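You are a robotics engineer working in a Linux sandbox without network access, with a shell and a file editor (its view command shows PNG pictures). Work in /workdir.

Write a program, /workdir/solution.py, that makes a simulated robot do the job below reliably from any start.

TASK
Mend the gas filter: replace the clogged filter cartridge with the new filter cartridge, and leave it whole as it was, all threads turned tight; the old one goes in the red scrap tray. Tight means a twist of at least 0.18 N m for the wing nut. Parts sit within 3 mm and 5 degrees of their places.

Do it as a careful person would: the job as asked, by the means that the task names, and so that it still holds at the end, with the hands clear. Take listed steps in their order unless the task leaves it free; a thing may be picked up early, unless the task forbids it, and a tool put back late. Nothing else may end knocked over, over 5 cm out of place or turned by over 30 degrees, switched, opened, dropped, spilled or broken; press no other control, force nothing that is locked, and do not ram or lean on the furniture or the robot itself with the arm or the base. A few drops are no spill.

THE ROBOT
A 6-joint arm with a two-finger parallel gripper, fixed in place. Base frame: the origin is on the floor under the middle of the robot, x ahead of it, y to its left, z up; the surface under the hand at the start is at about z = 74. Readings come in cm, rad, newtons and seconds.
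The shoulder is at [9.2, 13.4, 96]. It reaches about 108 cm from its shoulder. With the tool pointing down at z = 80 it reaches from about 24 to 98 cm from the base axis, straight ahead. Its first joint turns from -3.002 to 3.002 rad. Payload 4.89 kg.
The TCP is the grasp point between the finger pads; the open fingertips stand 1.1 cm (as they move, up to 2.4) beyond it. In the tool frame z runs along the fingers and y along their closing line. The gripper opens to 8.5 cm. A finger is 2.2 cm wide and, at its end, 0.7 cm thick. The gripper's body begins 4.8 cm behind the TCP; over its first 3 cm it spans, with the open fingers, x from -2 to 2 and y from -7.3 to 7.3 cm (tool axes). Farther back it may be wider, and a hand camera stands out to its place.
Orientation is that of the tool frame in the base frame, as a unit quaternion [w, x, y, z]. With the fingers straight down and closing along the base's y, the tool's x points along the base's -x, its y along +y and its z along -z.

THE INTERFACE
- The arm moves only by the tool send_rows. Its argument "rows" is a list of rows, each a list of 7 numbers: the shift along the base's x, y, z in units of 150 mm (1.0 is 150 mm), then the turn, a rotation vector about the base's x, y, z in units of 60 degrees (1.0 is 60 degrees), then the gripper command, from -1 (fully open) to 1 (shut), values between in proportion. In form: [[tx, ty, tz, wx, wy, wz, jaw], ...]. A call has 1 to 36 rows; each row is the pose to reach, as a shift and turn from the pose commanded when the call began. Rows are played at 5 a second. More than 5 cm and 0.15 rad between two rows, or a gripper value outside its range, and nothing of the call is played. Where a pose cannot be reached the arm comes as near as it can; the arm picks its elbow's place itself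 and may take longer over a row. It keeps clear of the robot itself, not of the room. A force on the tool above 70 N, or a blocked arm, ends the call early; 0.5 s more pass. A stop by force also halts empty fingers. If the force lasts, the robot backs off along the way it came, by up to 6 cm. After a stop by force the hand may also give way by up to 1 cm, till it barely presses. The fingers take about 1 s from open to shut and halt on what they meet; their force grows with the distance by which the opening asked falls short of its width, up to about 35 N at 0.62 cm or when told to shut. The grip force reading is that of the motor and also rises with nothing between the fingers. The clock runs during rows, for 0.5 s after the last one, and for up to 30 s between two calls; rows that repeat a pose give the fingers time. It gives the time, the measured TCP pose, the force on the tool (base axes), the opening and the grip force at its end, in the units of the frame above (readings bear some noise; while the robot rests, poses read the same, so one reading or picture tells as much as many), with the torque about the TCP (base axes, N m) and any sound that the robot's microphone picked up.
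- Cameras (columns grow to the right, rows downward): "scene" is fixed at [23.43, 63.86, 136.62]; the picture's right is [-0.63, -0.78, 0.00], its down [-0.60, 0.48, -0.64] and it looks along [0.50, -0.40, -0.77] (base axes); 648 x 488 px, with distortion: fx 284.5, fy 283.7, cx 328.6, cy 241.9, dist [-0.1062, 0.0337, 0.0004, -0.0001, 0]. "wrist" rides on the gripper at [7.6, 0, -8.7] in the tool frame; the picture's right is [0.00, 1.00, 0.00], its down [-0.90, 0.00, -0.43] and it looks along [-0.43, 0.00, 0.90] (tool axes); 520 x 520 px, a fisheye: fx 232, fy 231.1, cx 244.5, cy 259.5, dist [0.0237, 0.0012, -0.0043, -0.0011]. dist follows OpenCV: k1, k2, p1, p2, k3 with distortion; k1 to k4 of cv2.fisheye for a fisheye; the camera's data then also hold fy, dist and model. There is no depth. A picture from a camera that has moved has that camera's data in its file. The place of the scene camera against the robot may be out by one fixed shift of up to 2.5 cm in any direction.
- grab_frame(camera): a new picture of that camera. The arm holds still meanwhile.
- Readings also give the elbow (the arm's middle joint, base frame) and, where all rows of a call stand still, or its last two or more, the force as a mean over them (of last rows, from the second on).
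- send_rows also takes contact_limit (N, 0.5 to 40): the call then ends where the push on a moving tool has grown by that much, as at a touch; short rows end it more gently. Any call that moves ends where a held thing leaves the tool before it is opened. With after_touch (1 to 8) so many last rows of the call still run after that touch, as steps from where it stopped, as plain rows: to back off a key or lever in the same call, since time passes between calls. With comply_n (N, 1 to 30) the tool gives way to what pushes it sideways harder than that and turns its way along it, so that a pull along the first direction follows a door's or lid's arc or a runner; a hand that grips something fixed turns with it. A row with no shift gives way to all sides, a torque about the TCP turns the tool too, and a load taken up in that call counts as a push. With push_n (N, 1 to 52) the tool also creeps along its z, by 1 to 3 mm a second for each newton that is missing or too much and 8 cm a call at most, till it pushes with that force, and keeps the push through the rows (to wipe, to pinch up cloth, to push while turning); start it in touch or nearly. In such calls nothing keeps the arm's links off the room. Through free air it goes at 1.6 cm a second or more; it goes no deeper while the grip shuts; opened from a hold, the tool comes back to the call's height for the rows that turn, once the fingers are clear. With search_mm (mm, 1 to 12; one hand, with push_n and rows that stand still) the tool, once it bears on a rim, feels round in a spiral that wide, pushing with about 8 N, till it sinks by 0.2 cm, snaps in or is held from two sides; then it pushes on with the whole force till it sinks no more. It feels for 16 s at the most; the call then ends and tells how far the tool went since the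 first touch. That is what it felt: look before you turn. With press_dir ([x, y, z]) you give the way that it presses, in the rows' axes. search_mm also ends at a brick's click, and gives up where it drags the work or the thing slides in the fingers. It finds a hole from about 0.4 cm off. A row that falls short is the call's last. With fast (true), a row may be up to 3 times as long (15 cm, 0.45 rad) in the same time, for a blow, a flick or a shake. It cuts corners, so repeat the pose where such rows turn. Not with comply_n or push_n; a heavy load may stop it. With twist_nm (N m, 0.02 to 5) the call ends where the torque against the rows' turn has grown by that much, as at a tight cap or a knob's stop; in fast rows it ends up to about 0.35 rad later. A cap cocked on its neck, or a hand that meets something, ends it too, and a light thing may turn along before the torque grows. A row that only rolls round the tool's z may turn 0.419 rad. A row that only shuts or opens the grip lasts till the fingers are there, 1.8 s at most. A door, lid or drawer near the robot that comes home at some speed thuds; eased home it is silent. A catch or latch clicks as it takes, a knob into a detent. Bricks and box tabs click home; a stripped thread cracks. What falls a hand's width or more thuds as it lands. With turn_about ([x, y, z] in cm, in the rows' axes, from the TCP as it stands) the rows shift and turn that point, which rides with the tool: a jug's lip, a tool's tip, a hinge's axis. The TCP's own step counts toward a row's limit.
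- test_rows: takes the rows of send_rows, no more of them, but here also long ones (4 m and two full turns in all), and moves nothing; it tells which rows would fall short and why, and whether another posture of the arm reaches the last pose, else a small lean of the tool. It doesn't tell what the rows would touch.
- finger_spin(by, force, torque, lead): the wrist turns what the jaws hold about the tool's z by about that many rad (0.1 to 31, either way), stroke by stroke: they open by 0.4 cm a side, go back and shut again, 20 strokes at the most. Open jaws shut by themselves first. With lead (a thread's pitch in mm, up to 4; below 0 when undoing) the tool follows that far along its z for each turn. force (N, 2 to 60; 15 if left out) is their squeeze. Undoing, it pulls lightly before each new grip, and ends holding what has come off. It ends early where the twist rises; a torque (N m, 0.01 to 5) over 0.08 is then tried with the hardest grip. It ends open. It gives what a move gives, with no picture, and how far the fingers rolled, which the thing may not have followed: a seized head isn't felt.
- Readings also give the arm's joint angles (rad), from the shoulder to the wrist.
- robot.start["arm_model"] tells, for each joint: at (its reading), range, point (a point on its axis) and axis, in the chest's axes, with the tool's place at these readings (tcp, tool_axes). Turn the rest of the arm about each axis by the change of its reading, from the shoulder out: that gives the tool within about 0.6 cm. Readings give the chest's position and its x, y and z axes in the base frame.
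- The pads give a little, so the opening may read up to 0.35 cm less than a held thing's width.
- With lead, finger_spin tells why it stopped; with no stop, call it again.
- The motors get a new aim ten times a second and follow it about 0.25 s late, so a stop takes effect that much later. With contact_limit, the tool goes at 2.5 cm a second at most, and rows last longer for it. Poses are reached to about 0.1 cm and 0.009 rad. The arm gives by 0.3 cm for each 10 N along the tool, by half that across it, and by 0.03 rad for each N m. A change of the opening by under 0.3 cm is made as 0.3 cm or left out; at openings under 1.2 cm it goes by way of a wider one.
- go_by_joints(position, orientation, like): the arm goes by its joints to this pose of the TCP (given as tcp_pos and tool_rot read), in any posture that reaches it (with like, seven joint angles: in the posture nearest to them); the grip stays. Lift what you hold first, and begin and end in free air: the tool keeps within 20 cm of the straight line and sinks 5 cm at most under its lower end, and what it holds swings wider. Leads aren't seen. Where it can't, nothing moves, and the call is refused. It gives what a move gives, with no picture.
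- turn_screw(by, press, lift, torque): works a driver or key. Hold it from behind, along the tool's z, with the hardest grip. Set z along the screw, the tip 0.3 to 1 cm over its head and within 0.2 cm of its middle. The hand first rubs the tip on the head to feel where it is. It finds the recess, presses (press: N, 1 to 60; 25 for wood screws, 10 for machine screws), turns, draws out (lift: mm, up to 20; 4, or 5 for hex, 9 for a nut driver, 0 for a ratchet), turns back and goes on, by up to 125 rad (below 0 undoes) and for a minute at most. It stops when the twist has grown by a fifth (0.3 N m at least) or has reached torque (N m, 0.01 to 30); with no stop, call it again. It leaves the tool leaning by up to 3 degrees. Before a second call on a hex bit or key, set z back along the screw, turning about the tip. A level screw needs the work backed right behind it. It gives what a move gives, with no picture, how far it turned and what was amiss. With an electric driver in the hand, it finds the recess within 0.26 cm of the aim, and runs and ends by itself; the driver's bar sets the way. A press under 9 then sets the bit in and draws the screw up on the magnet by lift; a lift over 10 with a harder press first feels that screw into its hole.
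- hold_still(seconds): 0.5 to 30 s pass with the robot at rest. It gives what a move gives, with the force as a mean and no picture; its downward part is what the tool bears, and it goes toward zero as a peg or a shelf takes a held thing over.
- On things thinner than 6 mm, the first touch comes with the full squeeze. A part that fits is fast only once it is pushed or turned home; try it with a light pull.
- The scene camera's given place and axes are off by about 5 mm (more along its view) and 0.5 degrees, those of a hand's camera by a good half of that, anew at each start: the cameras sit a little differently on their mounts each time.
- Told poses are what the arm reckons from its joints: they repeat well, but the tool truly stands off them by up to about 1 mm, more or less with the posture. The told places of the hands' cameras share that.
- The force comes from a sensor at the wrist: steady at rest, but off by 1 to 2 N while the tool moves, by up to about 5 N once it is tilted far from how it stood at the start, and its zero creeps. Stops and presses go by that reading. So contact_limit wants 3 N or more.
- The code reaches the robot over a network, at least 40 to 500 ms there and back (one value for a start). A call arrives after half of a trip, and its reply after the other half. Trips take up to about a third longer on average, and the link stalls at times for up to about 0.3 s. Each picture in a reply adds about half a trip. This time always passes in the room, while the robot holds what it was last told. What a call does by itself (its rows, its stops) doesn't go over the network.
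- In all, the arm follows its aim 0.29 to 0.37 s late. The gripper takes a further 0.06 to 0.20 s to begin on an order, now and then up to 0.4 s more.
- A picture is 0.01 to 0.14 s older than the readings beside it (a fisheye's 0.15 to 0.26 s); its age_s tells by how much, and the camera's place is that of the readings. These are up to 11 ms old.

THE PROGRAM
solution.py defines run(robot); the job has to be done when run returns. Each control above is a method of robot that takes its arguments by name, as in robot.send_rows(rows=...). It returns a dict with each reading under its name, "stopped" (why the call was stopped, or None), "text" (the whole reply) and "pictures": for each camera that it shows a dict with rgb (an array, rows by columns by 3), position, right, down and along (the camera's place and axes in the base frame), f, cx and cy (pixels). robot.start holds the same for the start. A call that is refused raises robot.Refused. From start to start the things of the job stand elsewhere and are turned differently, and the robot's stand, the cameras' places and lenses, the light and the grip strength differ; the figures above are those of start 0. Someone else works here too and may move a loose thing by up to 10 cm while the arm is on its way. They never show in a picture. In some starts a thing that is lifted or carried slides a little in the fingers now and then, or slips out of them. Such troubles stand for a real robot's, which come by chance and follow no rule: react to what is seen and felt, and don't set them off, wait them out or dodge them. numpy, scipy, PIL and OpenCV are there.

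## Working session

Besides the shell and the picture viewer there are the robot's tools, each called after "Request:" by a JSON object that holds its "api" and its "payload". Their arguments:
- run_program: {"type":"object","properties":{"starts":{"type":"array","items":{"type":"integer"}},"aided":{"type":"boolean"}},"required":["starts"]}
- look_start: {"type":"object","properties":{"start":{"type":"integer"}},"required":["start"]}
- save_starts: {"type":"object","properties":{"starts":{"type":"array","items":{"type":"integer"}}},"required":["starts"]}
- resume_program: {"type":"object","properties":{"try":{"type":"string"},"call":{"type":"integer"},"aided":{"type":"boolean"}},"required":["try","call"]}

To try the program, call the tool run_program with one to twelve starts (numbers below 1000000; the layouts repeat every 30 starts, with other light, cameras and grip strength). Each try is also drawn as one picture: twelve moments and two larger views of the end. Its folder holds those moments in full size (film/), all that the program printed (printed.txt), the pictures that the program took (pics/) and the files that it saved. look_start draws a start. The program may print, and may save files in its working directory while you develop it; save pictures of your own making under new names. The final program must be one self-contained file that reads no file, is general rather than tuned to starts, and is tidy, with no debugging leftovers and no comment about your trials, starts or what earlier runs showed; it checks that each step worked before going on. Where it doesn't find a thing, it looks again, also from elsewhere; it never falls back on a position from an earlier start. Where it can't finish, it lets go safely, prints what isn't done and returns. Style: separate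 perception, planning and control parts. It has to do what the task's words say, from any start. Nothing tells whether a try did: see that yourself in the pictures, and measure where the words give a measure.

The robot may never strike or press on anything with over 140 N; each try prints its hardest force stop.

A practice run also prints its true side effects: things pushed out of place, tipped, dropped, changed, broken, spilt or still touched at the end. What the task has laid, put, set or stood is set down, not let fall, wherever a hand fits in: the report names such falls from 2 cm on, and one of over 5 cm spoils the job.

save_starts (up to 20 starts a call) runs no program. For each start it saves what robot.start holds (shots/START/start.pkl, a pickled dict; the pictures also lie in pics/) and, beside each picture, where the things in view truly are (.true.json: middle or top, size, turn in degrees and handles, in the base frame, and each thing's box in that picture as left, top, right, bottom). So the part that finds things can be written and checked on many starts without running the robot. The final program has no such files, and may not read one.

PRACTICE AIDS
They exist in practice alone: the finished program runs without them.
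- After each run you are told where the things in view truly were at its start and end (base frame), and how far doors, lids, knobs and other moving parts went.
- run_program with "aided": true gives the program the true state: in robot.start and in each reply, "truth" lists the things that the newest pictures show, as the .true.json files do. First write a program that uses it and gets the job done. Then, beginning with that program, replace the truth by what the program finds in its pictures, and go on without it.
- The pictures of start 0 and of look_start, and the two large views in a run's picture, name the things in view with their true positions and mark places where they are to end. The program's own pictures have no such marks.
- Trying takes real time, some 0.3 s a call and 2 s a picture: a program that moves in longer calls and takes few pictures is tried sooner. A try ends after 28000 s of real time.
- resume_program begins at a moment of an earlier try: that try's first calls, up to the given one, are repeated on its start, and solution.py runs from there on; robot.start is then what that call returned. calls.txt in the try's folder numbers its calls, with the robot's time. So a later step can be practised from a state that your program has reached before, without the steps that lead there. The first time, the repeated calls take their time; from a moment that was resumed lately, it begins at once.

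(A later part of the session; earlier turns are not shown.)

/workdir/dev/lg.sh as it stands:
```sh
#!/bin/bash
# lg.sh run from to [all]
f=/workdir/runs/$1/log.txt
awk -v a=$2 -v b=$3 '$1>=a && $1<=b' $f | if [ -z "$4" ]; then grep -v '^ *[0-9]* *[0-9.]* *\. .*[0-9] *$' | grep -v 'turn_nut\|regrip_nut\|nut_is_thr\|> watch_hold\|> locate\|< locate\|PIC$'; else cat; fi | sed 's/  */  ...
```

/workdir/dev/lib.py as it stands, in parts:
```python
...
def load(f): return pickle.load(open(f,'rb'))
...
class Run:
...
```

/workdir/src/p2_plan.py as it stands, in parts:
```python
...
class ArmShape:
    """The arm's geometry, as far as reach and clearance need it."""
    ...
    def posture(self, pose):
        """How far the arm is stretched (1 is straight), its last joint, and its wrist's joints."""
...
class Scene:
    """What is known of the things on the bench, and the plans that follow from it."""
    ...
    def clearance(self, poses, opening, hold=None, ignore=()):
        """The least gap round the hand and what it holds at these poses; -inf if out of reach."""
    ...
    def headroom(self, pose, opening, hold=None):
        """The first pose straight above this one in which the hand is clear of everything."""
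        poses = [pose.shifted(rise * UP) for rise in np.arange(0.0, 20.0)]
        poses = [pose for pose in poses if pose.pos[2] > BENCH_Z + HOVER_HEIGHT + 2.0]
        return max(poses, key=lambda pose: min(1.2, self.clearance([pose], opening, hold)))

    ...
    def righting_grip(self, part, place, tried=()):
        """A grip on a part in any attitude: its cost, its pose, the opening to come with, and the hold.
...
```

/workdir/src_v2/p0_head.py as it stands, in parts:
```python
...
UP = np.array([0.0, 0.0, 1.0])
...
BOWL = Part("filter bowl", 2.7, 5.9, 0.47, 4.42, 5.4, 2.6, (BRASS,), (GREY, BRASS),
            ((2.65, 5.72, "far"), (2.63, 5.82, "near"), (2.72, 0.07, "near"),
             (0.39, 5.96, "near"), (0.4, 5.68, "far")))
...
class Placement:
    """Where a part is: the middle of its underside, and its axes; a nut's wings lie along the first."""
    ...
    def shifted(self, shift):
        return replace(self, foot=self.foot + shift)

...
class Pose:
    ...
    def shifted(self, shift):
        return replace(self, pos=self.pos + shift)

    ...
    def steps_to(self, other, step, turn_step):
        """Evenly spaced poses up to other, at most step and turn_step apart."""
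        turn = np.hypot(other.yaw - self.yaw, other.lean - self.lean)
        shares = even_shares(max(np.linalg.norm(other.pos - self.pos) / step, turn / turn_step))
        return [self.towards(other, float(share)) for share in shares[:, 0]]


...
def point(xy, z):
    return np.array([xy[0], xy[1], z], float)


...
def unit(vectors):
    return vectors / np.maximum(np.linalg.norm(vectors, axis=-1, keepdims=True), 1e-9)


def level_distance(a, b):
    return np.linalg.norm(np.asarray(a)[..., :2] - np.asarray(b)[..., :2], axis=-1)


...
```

```bash
cd /workdir; dev/lg.sh 035_start238 150 400 | head -220
```

```text
 151 278.0 . 12 contact [60.98 -52.56 78.14] y-2 F [0.4 0.3 0.7] T 0.0 w 3.8 g 35.0 STOP stopped in row 10: the force on the tool changed by as much as was asked; the com
 151 278.0 < lower_onto 0.01
 151 278.0 > release
 154 282.4 < stand_on True
 154 282.4 > scrap_is_in_tray
 156 284.7 PIC clogged[61.0 -52.5 76.6] y-60 t0
 156 284.7 = find_tray V156 -> ([60.50 -52.50 74.00],1.99)
 156 284.7 = best_place (V156) -> ([60.80 -52.50 74.40],0.66)
 156 284.7 < scrap_is_in_tray True
 156 284.7 < put_in_tray True
 156 284.7 > transfer new put_on_post
 156 284.7 > pick_from_bench new
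 158 287.9 = best_place (V158) -> ([65.53 -29.15 74.00],0.95)
 158 287.9 > confirm new V158 [65.53 -29.15 74.00]
 158 287.9 = refine_standing V158 new -> ([65.73 -29.04 74.01],0.91)
 158 287.9 < confirm Pl([65.73 -29.04 74.01] w0)
 158 287.9 > descend_round new Pl([65.73 -29.04 74.01] w0)
 161 292.9 > confirm new V161 [65.73 -29.04 74.01]
 161 292.9 = refine_standing V161 new -> ([65.77 -29.08 74.03],0.94)
 161 292.9 < confirm Pl([65.77 -29.08 74.03] w0)
 162 293.9 < descend_round True
 162 293.9 > take_hold new Pl([65.77 -29.08 74.03] w0)
 164 295.8 PIC new[65.8 -28.9 76.2] y-141 t0
 164 295.8 = refine_standing V164 new -> ([65.77 -29.01 74.05],0.95)
 164 295.8 = fit_height V164 new -> ([65.77 -29.01 74.05],0.79)
 164 295.8 < take_hold H([-0.01 -0.03 3.73] l-0.0 w154)
 164 295.8 > lift 7.30
 166 299.9 PIC new[65.8 -29.0 83.5] y-141 t0
 166 299.9 = fit_height V166 new -> ([65.76 -29.04 81.32],0.81)
 166 299.9 < watch_hold H([-0.01 -0.03 3.73] l-0.0 w154)
 166 299.9 > put_on_post
 166 299.9 > align_over_post -0.56
 167 301.9 . 13 [60.35 -29.48 93.46] y-29 F [-0.4 -0.1 -0.2] T -0.01 w 2.72 g 0.1 STOP stopped in row 7: the held thing left the tool; the commanded pose is now the measu
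 167 301.9 ! align_over_post PartLost 
 167 301.9 ! put_on_post PartLost 
 167 301.9 > let_go
 167 301.9 > release
 170 305.6 > recover new
 170 305.6 > find new [60.35 -29.48 93.46]
 170 305.6 > find_on_filter new
 172 309.8 PIC new[66.0 -29.0 76.2] y-137 t0
 176 318.6 = fit_on_post (V172,V174,V176) new -> (Pl([54.26 -29.39 78.43] w1 t19 h-60),0.27)
 176 318.6 > search new [60.35 -29.48 93.46]
 182 329.7 = likely_spots (V178,V180,V182) new -> ([66.25 -28.95 74.00],[60.85 -45.95 74.00])
 182 329.7 > examine new [66.25 -28.95 74.00] (V178,V180,V182)
 188 341.1 = fit_silhouette (V184,V186,V188) new -> (Pl([66.00 -29.06 74.00] w24),0.97)
 188 341.1 < examine (Pl([66.00 -29.06 74.00] w24),1.77)
 188 341.1 < search Pl([66.00 -29.06 74.00] w24)
 188 341.1 < find Pl([66.00 -29.06 74.00] w24)
 188 341.1 > clear_neighbour new Pl([66.00 -29.06 74.00] w24)
 188 341.1 < clear_neighbour False
 188 341.1 > pick_from_bench new
 190 345.7 = best_place (V190) -> ([65.92 -29.14 74.00],0.95)
 190 345.7 > confirm new V190 [65.92 -29.14 74.00]
 190 345.7 = refine_standing V190 new -> ([66.00 -29.05 74.01],0.91)
 190 345.7 < confirm Pl([66.00 -29.05 74.01] w0)
 190 345.7 > descend_round new Pl([66.00 -29.05 74.01] w0)
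 193 351.1 > confirm new V193 [66.00 -29.05 74.01]
 193 351.1 = refine_standing V193 new -> ([66.00 -29.05 74.03],0.96)
 193 351.1 < confirm Pl([66.00 -29.05 74.03] w0)
 194 352.2 < descend_round True
 194 352.2 > take_hold new Pl([66.00 -29.05 74.03] w0)
 196 354.0 = refine_standing V196 new -> ([65.98 -29.06 74.05],0.91)
 196 354.0 = fit_height V196 new -> ([65.98 -29.06 74.05],0.79)
 196 354.0 < take_hold H([0.08 -0.04 3.70] l0.0 w154)
 196 354.0 > lift 7.30
 198 358.2 PIC new[66.0 -29.0 83.4] y-137 t0
 198 358.2 = fit_height V198 new -> ([65.91 -29.03 81.31],0.80)
 198 358.2 < watch_hold H([0.08 -0.04 3.70] l0.0 w154)
 198 358.2 > put_on_post
 198 358.2 > align_over_post -0.56
 200 361.6 PIC new[54.4 -29.9 88.9] y-138 t0
 200 361.6 = fit_height V200 new -> ([54.48 -30.04 86.63],0.75)
 200 361.6 < watch_hold H([0.08 -0.04 3.70] l0.0 w154)
 200 361.6 > lower_onto [54.46 -30.07 78.40]
 202 371.9 . 10 contact [54.58 -30.1 82.16] y-32 F [-0.2 0.6 0.5] T 0.01 w 3.69 g 34.5 STOP stopped in row 8: the force on the tool changed by as much as was asked; the c
 202 371.9 < lower_onto 0.06
 203 371.9 PIC new[54.5 -30.0 80.6] y-138 t0
 203 371.9 = fit_height V203 new -> ([54.50 -30.10 78.34],0.65)
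 203 371.9 < watch_hold H([0.08 -0.04 3.70] l0.0 w154)
 203 371.9 > release
 206 375.8 > check_seated new
 207 375.8 = fit_height V207 new -> ([54.46 -30.07 78.36],0.69)
 207 375.8 < put_on_post True
 207 375.8 > transfer ring put_on_post
 207 375.8 > pick_from_bench ring
 209 378.1 = best_place (V209) -> ([43.95 -19.65 74.00],0.89)
 209 378.1 > confirm ring V209 [43.95 -19.65 74.00]
 209 378.1 = refine_standing V209 ring -> ([43.78 -19.57 74.00],0.92)
 209 378.1 < confirm Pl([43.78 -19.57 74.00] w0)
 209 378.1 > descend_round ring Pl([43.78 -19.57 74.00] w0)
 212 384.2 > confirm ring V212 [43.78 -19.57 74.00]
 212 384.2 = refine_standing V212 ring -> ([43.85 -19.57 74.01],0.96)
 212 384.2 < confirm Pl([43.85 -19.57 74.01] w0)
 213 385.3 < descend_round True
 213 385.3 > take_hold ring Pl([43.85 -19.57 74.01] w0)
 215 387.3 = refine_standing V215 ring -> ([43.88 -19.56 74.02],0.95)
 215 387.3 = fit_height V215 ring -> ([43.88 -19.56 74.02],0.69)
 215 387.3 < take_hold H([-0.05 -0.00 2.43] l-0.2 w152)
 215 387.3 > lift 7.30
 217 391.4 PIC ring[43.8 -19.5 81.7] y-90 t0
 217 391.4 = fit_height V217 ring -> ([43.84 -19.56 81.18],0.69)
 217 391.4 < watch_hold H([-0.05 -0.00 2.43] l-0.2 w152)
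 217 391.4 > put_on_post
 217 391.4 > align_over_post -0.56
 219 394.7 PIC ring[54.4 -29.9 87.2] y-94 t0
 219 394.7 = fit_height V219 ring -> ([54.46 -29.99 86.67],0.72)
 219 394.7 < watch_hold H([-0.05 -0.00 2.43] l-0.2 w152)
 219 394.7 > lower_onto [54.46 -30.07 82.80]
 220 399.1 . 24 contact [54.49 -30.05 86.0] y-32 F [1.3 -0.3 -1.2] T -0.01 w 3.0 g 35.3 STOP stopped in row 19: the force on the tool changed by as much as was asked; the
 220 399.1 < lower_onto 0.76
 221 399.1 PIC ring[54.5 -30.0 84.0] y-94 t0
 221 399.1 = fit_height V221 ring -> ([54.52 -30.07 83.53],0.76)
 221 399.1 < watch_hold H([-0.05 -0.00 2.43] l-0.2 w152)
 222 405.9 . 2 push_n search_ press_d [54.6 -30.06 85.26] y-32 F [0.48 -0.29 6.25] T 0.0 w 3.0 g 35.3 STOP stopped in row 2: it sank and bears again or is held from two s
 222 405.9 TEXT clock: 405.9 | tcp_pos: [54.6 -30.06 85.26] | tool_rot: [-0.006 0.276 0.961 -0.001] | force: [-1.4 -0.1 -0.3] | mean force: [0.48 -0.29 6.25] | ft_torque:
 223 405.9 PIC ring[54.5 -30.0 83.3] y-94 t0
 223 405.9 = fit_height V223 ring -> ([54.62 -30.07 82.79],0.73)
 223 405.9 < watch_hold H([-0.05 -0.00 2.43] l-0.2 w152)
 223 405.9 > release
 226 409.7 > check_seated ring
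 227 409.7 = fit_height V227 ring -> ([54.46 -30.07 83.00],0.72)
 227 409.7 < put_on_post True
 227 409.7 > transfer bowl put_on_post
 227 409.7 > pick_from_bench bowl
 229 412.5 = best_place (V229) -> ([54.05 -15.35 74.00],0.92)
 229 412.5 > confirm bowl V229 [54.05 -15.35 74.00]
 229 412.5 = refine_standing V229 bowl -> ([54.17 -15.59 74.02],0.94)
 229 412.5 < confirm Pl([54.17 -15.59 74.02] w0)
 229 412.5 > descend_round bowl Pl([54.17 -15.59 74.02] w0)
 232 417.5 > confirm bowl V232 [54.17 -15.59 74.02]
 232 417.5 = refine_standing V232 bowl -> ([54.23 -15.59 74.03],0.97)
 232 417.5 < confirm Pl([54.23 -15.59 74.03] w0)
 233 418.5 < descend_round True
 233 418.5 > take_hold bowl Pl([54.23 -15.59 74.03] w0)
 235 420.4 = refine_standing V235 bowl -> ([54.22 -15.57 74.04],0.95)
 235 420.4 = fit_height V235 bowl -> ([54.22 -15.57 74.04],0.68)
 235 420.4 < take_hold H([0.03 0.01 4.56] l0.1 w162)
 235 420.4 > lift 7.30
 236 422.8 . 15 contact [54.29 -15.58 82.95] y-18 F [-0.6 0.0 -0.6] T -0.04 w 4.44 g 0.1 STOP stopped in row 8: the held thing left the tool; the commanded pose is now th
 236 422.8 ! lift PartLost 
 236 422.8 ! pick_from_bench PartLost 
 236 422.8 > let_go
 236 422.8 > release
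 239 426.2 > recover bowl
 239 426.2 > find bowl [54.29 -15.58 82.95]
 239 426.2 > search bowl [54.29 -15.58 82.95]
 241 430.5 PIC bowl[54.2 -15.5 77.0] y-94 t0
 245 439.3 = likely_spots (V241,V243,V245) bowl -> ([54.25 -15.55 74.00])
 245 439.3 > examine bowl [54.25 -15.55 74.00] (V241,V243,V245)
 251 450.4 = fit_silhouette (V247,V249,V251) bowl -> (Pl([54.21 -15.59 74.00] w13),0.99)
 251 450.4 < examine (Pl([54.21 -15.59 74.00] w13),1.80)
 251 450.4 < search Pl([54.21 -15.59 74.00] w13)
 251 450.4 > right_way_round Pl([54.21 -15.59 74.00] w13)
 253 454.9 = hole_contrast V253 -> 0.91
 253 454.9 < right_way_round Pl([54.21 -15.59 74.00] w13)
 253 454.9 < find Pl([54.21 -15.59 74.00] w13)
 253 454.9 > clear_neighbour bowl Pl([54.21 -15.59 74.00] w13)
 253 454.9 < clear_neighbour False
 253 454.9 > pick_from_bench bowl
 255 456.6 = best_place (V255) -> ([54.41 -15.79 74.00],0.92)
 255 456.6 > confirm bowl V255 [54.41 -15.79 74.00]
 255 456.6 = refine_standing V255 bowl -> ([54.25 -15.58 74.02],0.91)
 255 456.6 < confirm Pl([54.25 -15.58 74.02] w0)
 255 456.6 > descend_round bowl Pl([54.25 -15.58 74.02] w0)
 258 461.8 > confirm bowl V258 [54.25 -15.58 74.02]
 258 461.8 = refine_standing V258 bowl -> ([54.27 -15.60 74.04],0.99)
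 258 461.8 < confirm Pl([54.27 -15.60 74.04] w0)
 259 462.8 < descend_round True
 259 462.8 > take_hold bowl Pl([54.27 -15.60 74.04] w0)
 261 464.7 PIC bowl[54.2 -15.6 77.0] y-94 t0
 261 464.7 = refine_standing V261 bowl -> ([54.24 -15.66 74.04],0.97)
 261 464.7 = fit_height V261 bowl -> ([54.24 -15.66 74.04],0.66)
 261 464.7 < take_hold H([0.03 -0.03 4.55] l-0.1 w162)
 261 464.7 > lift 7.30
 263 468.8 PIC bowl[54.2 -15.5 84.2] y-94 t0
 263 468.8 = fit_height V263 bowl -> ([54.17 -15.63 81.31],0.65)
 263 468.8 < watch_hold H([0.03 -0.03 4.55] l-0.1 w162)
 263 468.8 > put_on_post
 263 468.8 > align_over_post -0.56
 264 471.1 . 14 [54.4 -24.99 94.29] y-27 F [-0.6 0.5 -0.4] T -0.02 w 4.44 g 0.0 STOP stopped in row 8: the held thing left the tool; the commanded pose is now the measure
 264 471.1 ! align_over_post PartLost 
 264 471.1 ! put_on_post PartLost 
 264 471.1 > let_go
 264 471.1 > release
 267 474.5 > recover bowl
 267 474.5 > find bowl [54.40 -24.99 94.29]
 267 474.5 > find_on_filter bowl
 269 478.8 PIC bowl[35.5 9.3 76.7] y-9 t90
 273 487.7 = fit_on_post (V269,V271,V273) bowl -> (Pl([54.46 -30.07 78.52] w0),0.01)
 273 487.7 > search bowl [54.40 -24.99 94.29]
 279 500.5 = likely_spots (V275,V277,V279) bowl -> ()
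 285 511.0 = likely_spots (V281,V283,V285) bowl -> ()
 291 522.3 = likely_spots (V287,V289,V291) bowl -> ()
 297 533.9 = likely_spots (V293,V295,V297) bowl -> ([36.75 9.65 74.00])
 297 533.9 > examine bowl [36.75 9.65 74.00] (V293,V295,V297)
 303 546.0 = fit_silhouette (V299,V301,V303) bowl -> (Pl([35.12 6.37 76.81] w172 t88 h82),0.99)
 303 546.0 < examine (Pl([35.12 6.37 76.81] w172 t88 h82),1.80)
 303 546.0 < search Pl([35.12 6.37 76.81] w172 t88 h82)
 303 546.0 > right_way_round Pl([35.12 6.37 76.81] w172 t88 h82)
 306 554.1 = hole_contrast V306 -> -0.02
 306 554.1 < right_way_round Pl([35.98 12.20 77.00] w172 t92 h-98)
 306 554.1 < find Pl([35.98 12.20 77.00] w172 t92 h-98)
 306 554.1 > clear_neighbour bowl Pl([35.98 12.20 77.00] w172 t92 h-98)
 306 554.1 < clear_neighbour False
 306 554.1 > fetch bowl Pl([35.98 12.20 77.00] w172 t92 h-98)
 306 554.1 ! fetch NoWay there is no clear way for the hand
 306 554.1 ! recover NoWay there is no clear way for the hand
 306 554.1 ! transfer NoWay there is no clear way for the hand
 306 554.1 > give_up
 306 554.1 > let_go
 306 554.1 > release
```

```bash
cd /workdir; dev/lg.sh 035_start238 300 310 a | head -40; cat dev/lib.py | head -60; cat dev/py; dev/lg.sh 035_start238 0 30 | head -40
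```

```text
 300 541.6 . 18 [33.94 8.75 83.01] y17 F [-0.24 0.27 -0.73] T -0.04 w 8.53 g 0.0 
 301 541.6 PIC
 302 546.0 . 18 [38.77 7.41 82.98] y132 F [-0.67 0.28 -0.58] T -0.04 w 8.53 g 0.0 
 303 546.0 PIC
 303 546.0 = fit_silhouette (V299,V301,V303) bowl -> (Pl([35.12 6.37 76.81] w172 t88 h82),0.99)
 303 546.0 < examine (Pl([35.12 6.37 76.81] w172 t88 h82),1.80)
 303 546.0 < search Pl([35.12 6.37 76.81] w172 t88 h82)
 303 546.0 > right_way_round Pl([35.12 6.37 76.81] w172 t88 h82)
 304 551.6 . 23 [35.82 15.63 83.37] y-30 F [0.1 -0.1 -0.5] T -0.05 w 8.53 g 0.1 
 305 554.1 . 9 [34.89 18.08 83.49] y-79 F [-0.39 -0.02 -0.67] T -0.03 w 8.53 g 0.0 
 306 554.1 PIC
 306 554.1 = hole_contrast V306 -> -0.02
 306 554.1 < right_way_round Pl([35.98 12.20 77.00] w172 t92 h-98)
 306 554.1 < find Pl([35.98 12.20 77.00] w172 t92 h-98)
 306 554.1 > clear_neighbour bowl Pl([35.98 12.20 77.00] w172 t92 h-98)
 306 554.1 < clear_neighbour False
 306 554.1 > fetch bowl Pl([35.98 12.20 77.00] w172 t92 h-98)
 306 554.1 ! fetch NoWay there is no clear way for the hand
 306 554.1 ! recover NoWay there is no clear way for the hand
 306 554.1 ! transfer NoWay there is no clear way for the hand
 306 554.1 > give_up
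 306 554.1 > let_go
 306 554.1 > release
 307 555.4 . 1 [34.89 18.08 83.49] y-79 F [-0.44 -0.06 -0.7] T -0.03 w 8.53 g 0.2 
 308 556.3 . 1 [34.89 18.08 83.49] y-79 F [-0.44 -0.02 -0.7] T -0.03 w 8.53 g 0.1 
 309 557.5 . 3 [34.89 18.08 83.49] y-79 F [-0.45 -0.05 -0.68] T -0.02 w 8.53 g 0.0 
import pickle,glob,json,time,sys,os
for _f in sorted(glob.glob('/workdir/src/p*.py')): exec(compile(open(_f).read(),_f,'exec'))
def load(f): return pickle.load(open(f,'rb'))
def qR(q): return Rotation.from_quat([q[1],q[2],q[3],q[0]]).as_matrix()
def oldview(f):
    d=load(f); l=d['last']; return View(d['pic'],(np.array(l['tcp_pos']),qR(l['tool_rot'])),l['width'])
def truths(s):
    th={}
    for c in ('scene','wrist'):
        for t in json.load(open(f'/workdir/shots/{s%30}/pics/000_{c}.true.json'))['things']: th[t['name']]=t
    return th
def showcol(v):
    return np.clip(v.colours@np.array([[200,80,0],[160,160,160],[0,220,255],[0,0,255]]),0,255).astype(np.uint8)
import re
SHORT={'wing nut':'nut','filter bowl':'bowl','swarf catcher ring':'ring','clogged filter cartridge':'clogged','new filter cartridge':'new','red scrap tray':'tray'}
PARTS={'nut':NUT,'bowl':BOWL,'ring':RING,'clogged':OLD_CARTRIDGE,'new':NEW_CARTRIDGE}
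class Run:
    def __init__(s,name):
        s.name=name; s.dir='/workdir/runs/'+name; s.fr={f['n']:f for f in load(s.dir+'/frames.pkl')}; s.log=open(s.dir+'/log.txt').read().split('\n'); s.m=np.zeros(3); s.start=int(name.split('start')[1])
        last=s.fr[max(s.fr)]
        if 'mount' in last: s.m=last['mount'][:3]; s.filter=last['filter']
        if len(last['mount'])==6 and os.path.exists('/workdir/dev/cal.pkl'): s.m,s.filter=load('/workdir/dev/cal.pkl')[name]
    def rgb(s,n):
        if 'png' in s.fr[n]: return cv2.imdecode(s.fr[n]['png'],1)
        return cv2.imread(sorted(glob.glob(s.dir+'/pics/*.png'))[2+sorted(s.fr).index(n)])[:,:,::-1]
    def view(s,n):
        f=s.fr[n]; l=f['last']; v=View(dict(f['pic'],rgb=s.rgb(n)),(np.array(l['tcp_pos']),qR(l['tool_rot'])),l['width']); v.correct(s.m); return v
    def pose(s,n):
        a=Arm.__new__(Arm); a.reading=s.fr[n]['last']; return a.measured
    def truth(s,n,name):
        for t in s.fr[n]['truth'] or []:
            if SHORT.get(t['name'])==name: return t
    def foot(s,n,name):
        t=s.truth(n,name); return None if t is None else np.array(t['centre'])-UP*(1.1 if name=='nut' else PARTS[name].height/2)
    def frames(s,step):
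        """(n, part) of pictures taken inside a step"""
        out=[]; part=None; stack=[]
        for l in s.log:
            w=l.split()
            if len(w)<3 or not w[0].isdigit(): continue
            depth=(len(l[11:])-len(l[11:].lstrip()))//2
            if w[2]=='>':
                stack=stack[:depth]+[w[3]]
                if len(w)>4 and w[4] in PARTS: part=w[4]
            if w[2]=='PIC' and depth and stack[depth-1]==step: out.append((int(w[0]),part))
        return out
def crop(v,c,h,S=360,pts=None,label='',gamma=0.6):
    u=v.project(c); x0,y0=int(u[0])-h,int(u[1])-h
    im=np.pad(v.picture['rgb'],((200,200),(200,200),(0,0)))[y0+200:y0+200+2*h,x0+200:x0+200+2*h,::-1]
    im=cv2.resize(im,(S,S),interpolation=cv2.INTER_CUBIC); im=(255*(im/255.)**gamma).astype(np.uint8)
    if pts is not None:
        for q in v.project(pts): cv2.circle(im,tuple(int(round(x)) for x in (q-[x0,y0]+.5)*S/(2*h)-.5),1,(0,0,255),-1)
    cv2.putText(im,label,(3,14),0,0.5,(0,255,0),1); return im
def montage(ims,cols,out='/tmp/a.png'):
    ims=list(ims)
    while len(ims)%cols: ims.append(ims[0]*0)
    cv2.imwrite(out,np.vstack([np.hstack(ims[i:i+cols]) for i in range(0,len(ims),cols)]))
#!/bin/bash
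PYTHONPATH=/workdir/dev:$PYTHONPATH exec python "$@"
 0 0.0 > survey
 1 0.9 > spot_tray
 1 0.9 = find_tray V -> ([61.00 -53.00 74.00],1.88)
 1 0.9 < spot_tray [61.00 -53.00 74.00]
 3 5.5 PIC new[65.8 -29.0 76.2] y-141 t0 bowl[54.5 -30.0 81.3] y-90 t0 nut[54.5 -30.0 85.4] y-90 t0 tray[60.6 -52.3 75.5] y-65 t0
 3 5.5 = best_place (V3) -> ([54.50 -30.80 74.00],0.69)
 7 10.7 = best_place (V5,V7) -> ([54.75 -30.05 74.00],0.75)
 7 10.7 = find_tray V3 -> ([61.00 -52.50 74.00],1.99)
 7 10.7 = find_leaflet (V3,V5,V7) -> ([74.75 -33.05 74.00],0.16)
 7 10.7 = best_place (V3,V5,V7) -> ([65.99 -29.07 74.00],0.81)
 7 10.7 > measure_filter
 19 30.4 = refine_standing V9 bowl -> ([54.31 -29.70 77.91],0.90)
 19 30.4 = refine_standing V11 bowl -> ([54.27 -29.70 77.95],0.96)
 19 30.4 = refine_standing V13 bowl -> ([54.88 -30.06 78.05],0.92)
 19 30.4 = refine_standing V15 bowl -> ([54.77 -30.06 78.06],0.96)
 19 30.4 = refine_standing V17 bowl -> ([54.32 -30.41 77.91],0.90)
 19 30.4 = refine_standing V19 bowl -> ([54.32 -30.48 78.00],0.96)
 19 30.4 = refine_standing V9 bowl -> ([54.49 -30.05 78.34],0.88)
 19 30.4 = refine_standing V11 bowl -> ([54.45 -30.05 78.38],0.96)
 19 30.4 = refine_standing V13 bowl -> ([54.48 -30.07 78.49],0.90)
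 19 30.4 = refine_standing V15 bowl -> ([54.37 -30.07 78.51],0.94)
 19 30.4 = refine_standing V17 bowl -> ([54.47 -30.05 78.37],0.92)
 19 30.4 = refine_standing V19 bowl -> ([54.48 -30.11 78.44],0.96)
 19 30.4 = calibrate (V9,V11,V13,V15,V17,V19) -> ([-0.22 -0.11 -0.54],[54.46 -30.07 78.42],6)
 19 30.4 = wing_angle (V9,V11,V13,V15,V17,V19) -> (1.57,0.75)
 19 30.4 = find_valve_turn (V9,V11,V13,V15,V17,V19) -> 4.71
 19 30.4 > transfer nut park
 19 30.4 > pick_from_post nut
 21 39.1 > take_hold nut Pl([54.46 -30.07 84.32] w90)
 23 41.2 = wing_angle (V23) -> (1.61,0.64)
 23 41.2 = fit_height V23 nut -> ([54.46 -30.07 84.36],0.72)
 23 41.2 < take_hold H([-0.01 0.00 2.56] l-0.2 w21)
 23 41.2 > unscrew_nut 0.07
```

```bash
cd /workdir; cat > dev/t15.py <<'P'
from lib import *
st=load('/workdir/shots/28/start.pkl')
sc=Scene(ArmShape(st)); print(sc.shape.base, sc.shape.side)
sc.filter=point([54.46,-30.07],74); sc.valve_turn=4.71; sc.tray=(point([60.5,-52.5],74),1.99); sc.leaflet=(point([74.75,-33.05],74),0.16)
r=Run('035_start238'); start=r.pose(306); print(start, sc.shape.posture(start)[:2])
ax=np.array([np.cos(np.radians(-98)),np.sin(np.radians(-98)),-0.035]); ax=unit(ax); x=unit(np.cross(ax,UP)); 
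place=Placement(np.array([35.98,12.2,77.0]),np.stack([x,np.cross(ax,x),ax],1))
c,pose,op,hold=sc.righting_grip(BOWL,place); print(c,pose,op,np.degrees(hold.lean), sc.shape.posture(pose))
goal=sc.headroom(pose.shifted(3*UP),op); print(goal, sc.clearance([goal],op), sc.clearance([start],op))
for p in start.steps_to(goal,1.5,0.15):
    s,ro,j=sc.shape.posture(p); print(p.pos.round(1),round(np.degrees(p.yaw)),round(np.degrees(p.lean)),round(s,2),round(ro,2),level_distance([p.pos,j[0]],sc.shape.base).round(1),sc.clearance([p],op))
P
dev/py dev/t15.py
```

```text
[6.000e+00 3.240e-02 9.601e+01] 13.392514142801922
Pose(pos=array([34.89, 18.08, 83.49]), yaw=-1.383846455862692, lean=0.004092226783827763) (np.float64(0.2980051809714746), np.float64(1.541324890639246))
1.3904818901064933 Pose(pos=array([35.53382642,  9.02531002, 77.40482352]), yaw=1.4311699866353498, lean=0.3490658503988659) 6.600000000000013 -55.0 (np.float64(0.19586637305425908), np.float64(-1.9136165581406848), array([[ 34.38158751,   0.82670419, 100.15167876],
       [ 25.49572377,   5.26494929, 101.30123478],
       [ 19.51146538,  -6.71620619, 101.30123478]]))
Pose(pos=array([35.53382642,  9.02531002, 83.40482352]), yaw=1.4311699866353498, lean=0.3490658503988659) 12.762982541459806 13.389947249165445
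[34.9 17.6 83.5] -71 1 0.3 1.39 [33.8 34. ] 13.383957822537667
[35.  17.1 83.5] -62 2 0.29 1.24 [33.6 33.7] 13.375892116965403
[35.  16.7 83.5] -54 3 0.29 1.09 [33.4 33.3] 13.365751313495466
[35.  16.2 83.5] -45 4 0.28 0.93 [33.2 32.8] 13.353537277229975
[35.1 15.7 83.5] -37 5 0.27 0.77 [33.  32.1] 13.3392525567116
[35.1 15.2 83.5] -28 6 0.26 0.6 [32.8 31.4] 13.32290038308335
[35.1 14.7 83.5] -20 8 0.25 0.43 [32.6 30.5] 13.304484669023537
[35.2 14.3 83.5] -11 9 0.24 0.26 [32.5 29.7] 13.28401000745582
[35.2 13.8 83.4] -3 10 0.22 0.07 [32.3 28.8] 13.261481670035323
[35.2 13.3 83.4] 6 11 0.21 -0.12 [32.1 27.9] -inf
[35.3 12.8 83.4] 14 12 0.2 -0.31 [31.9 27.1] -inf
[35.3 12.4 83.4] 23 13 0.19 -0.51 [31.8 26.5] -inf
[35.3 11.9 83.4] 31 14 0.19 -0.72 [31.6 26. ] -inf
[35.4 11.4 83.4] 40 15 0.19 -0.93 [31.5 25.7] -inf
[35.4 10.9 83.4] 48 16 0.19 -1.14 [31.4 25.7] -inf
[35.4 10.5 83.4] 57 17 0.19 -1.34 [31.2 26. ] -inf
[35.5 10.  83.4] 65 18 0.2 -1.54 [31.1 26.5] -inf
[35.5  9.5 83.4] 74 19 0.22 -1.73 [31.  27.3] -inf
[35.5  9.  83.4] 82 20 0.23 -1.91 [30.9 28.4] 12.762982541459806
```

```bash
cd /workdir; cat dev/sv.py; head -40 dev/t14.py; head -40 dev/t13.py; cat dev/ed.py; ls runs | tail -30; nproc
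```

```text
from lib import *
# sv.py run x y reach part frames...
R=Run(sys.argv[1]); c=np.array([float(sys.argv[2]),float(sys.argv[3]),74.]); reach=float(sys.argv[4]); P=PARTS[sys.argv[5]]; ns=list(map(int,sys.argv[6:])); ims=[];ev=[]
for n in ns:
    v=R.view(n); T=TopView(v,c+0.8*P.radius*UP,reach,reach/240,[k.astype(float) for k in R.fr[n]['known']])
    im=sample(v.picture['rgb'][:,:,::-1].copy(),v.project(T.grid)); ims.append((255*(im/255.)**0.7).astype(np.uint8))
    ev.append(np.repeat((127+127*T.evidence).astype(np.uint8)[...,None],3,2))
print(R.truth(ns[0],sys.argv[5])); montage(ims+ev,len(ns))
from lib import *
q={}
for d in sorted(glob.glob('/workdir/runs/015_*')):
    R=Run(d.split('/')[-1])
    for st in('pick_from_bench','descend_round'):
        for n,p in R.frames(st):
            t=R.truth(n,p)
            if t is None: continue
            v=R.view(n); f=point(t['centre'],74); P=PARTS[p]
            for key,g in (('ok' if t['tilt']<5 else 'lying',f),('empty',f+v.tool[1]@[4.5,0,0]*[1,1,0])):
                g,s=refine_standing(v,P,g,0.8); q.setdefault((p,key),[]).append([s,wing_angle([v],g,BENCH)[1] if p=='nut' else 0])
for k,e in sorted(q.items()): e=np.array(e); print(k,len(e),e.min(0).round(2),np.median(e,0).round(2),e.max(0).round(2))
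from lib import *
sc=Scene(ArmShape(load('/workdir/shots/25/start.pkl'))); sc.filter=np.array([54.5,45,74.]); sc.valve_turn=-np.pi/2; sc.leaflet=(np.array([69.9,30.6,74]),0.1); sc.tray=(np.array([53.5,17,74]),1.05)
sc.loose={NEW_CARTRIDGE:Placement.upright(np.array([71.7,63.1,74])),BOWL:Placement.upright(np.array([52.4,59.6,74]))}
g=sc.choose_grip(NEW_CARTRIDGE,sc.loose[NEW_CARTRIDGE]); h=sc.headroom(g.shifted(5.8*UP),8.5); print(g,h,sc.clearance([h],8.5))
for z in range(0,32,3): print(z,round(sc.clearance([h.shifted(z*UP)],8.5),1),round(sc.shape.posture(h.shifted(z*UP))[0],3),end='; ')
H,V,P,C,J=['/workdir/src/'+x for x in ('p0_head.py','p1_perc.py','p2_plan.py','p3_ctrl.py','p4_job.py')]
def sub(p,a,b):
    t=open(p).read(); assert t.count(a)==1,(t.count(a),a); open(p,'w').write(t.replace(a,b))
def cut(p,a,b,new):
    t=open(p).read(); i=t.index(a); j=t.index(b,i+1) if b else len(t); open(p,'w').write(t[:i]+new+t[j:])
024_start88
024_start89
024_start90
024_start91
024_start92
024_start93
024_start94
024_start95
025_start1
025_start11
025_start13
025_start18
025_start20
025_start22
025_start23
025_start28
025_start6
025_start8
034_start2
034_start235
034_start3
034_start4
034_start7
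034_start88
035_start235
035_start236
035_start237
035_start238
035_start239
035_start240
2
```

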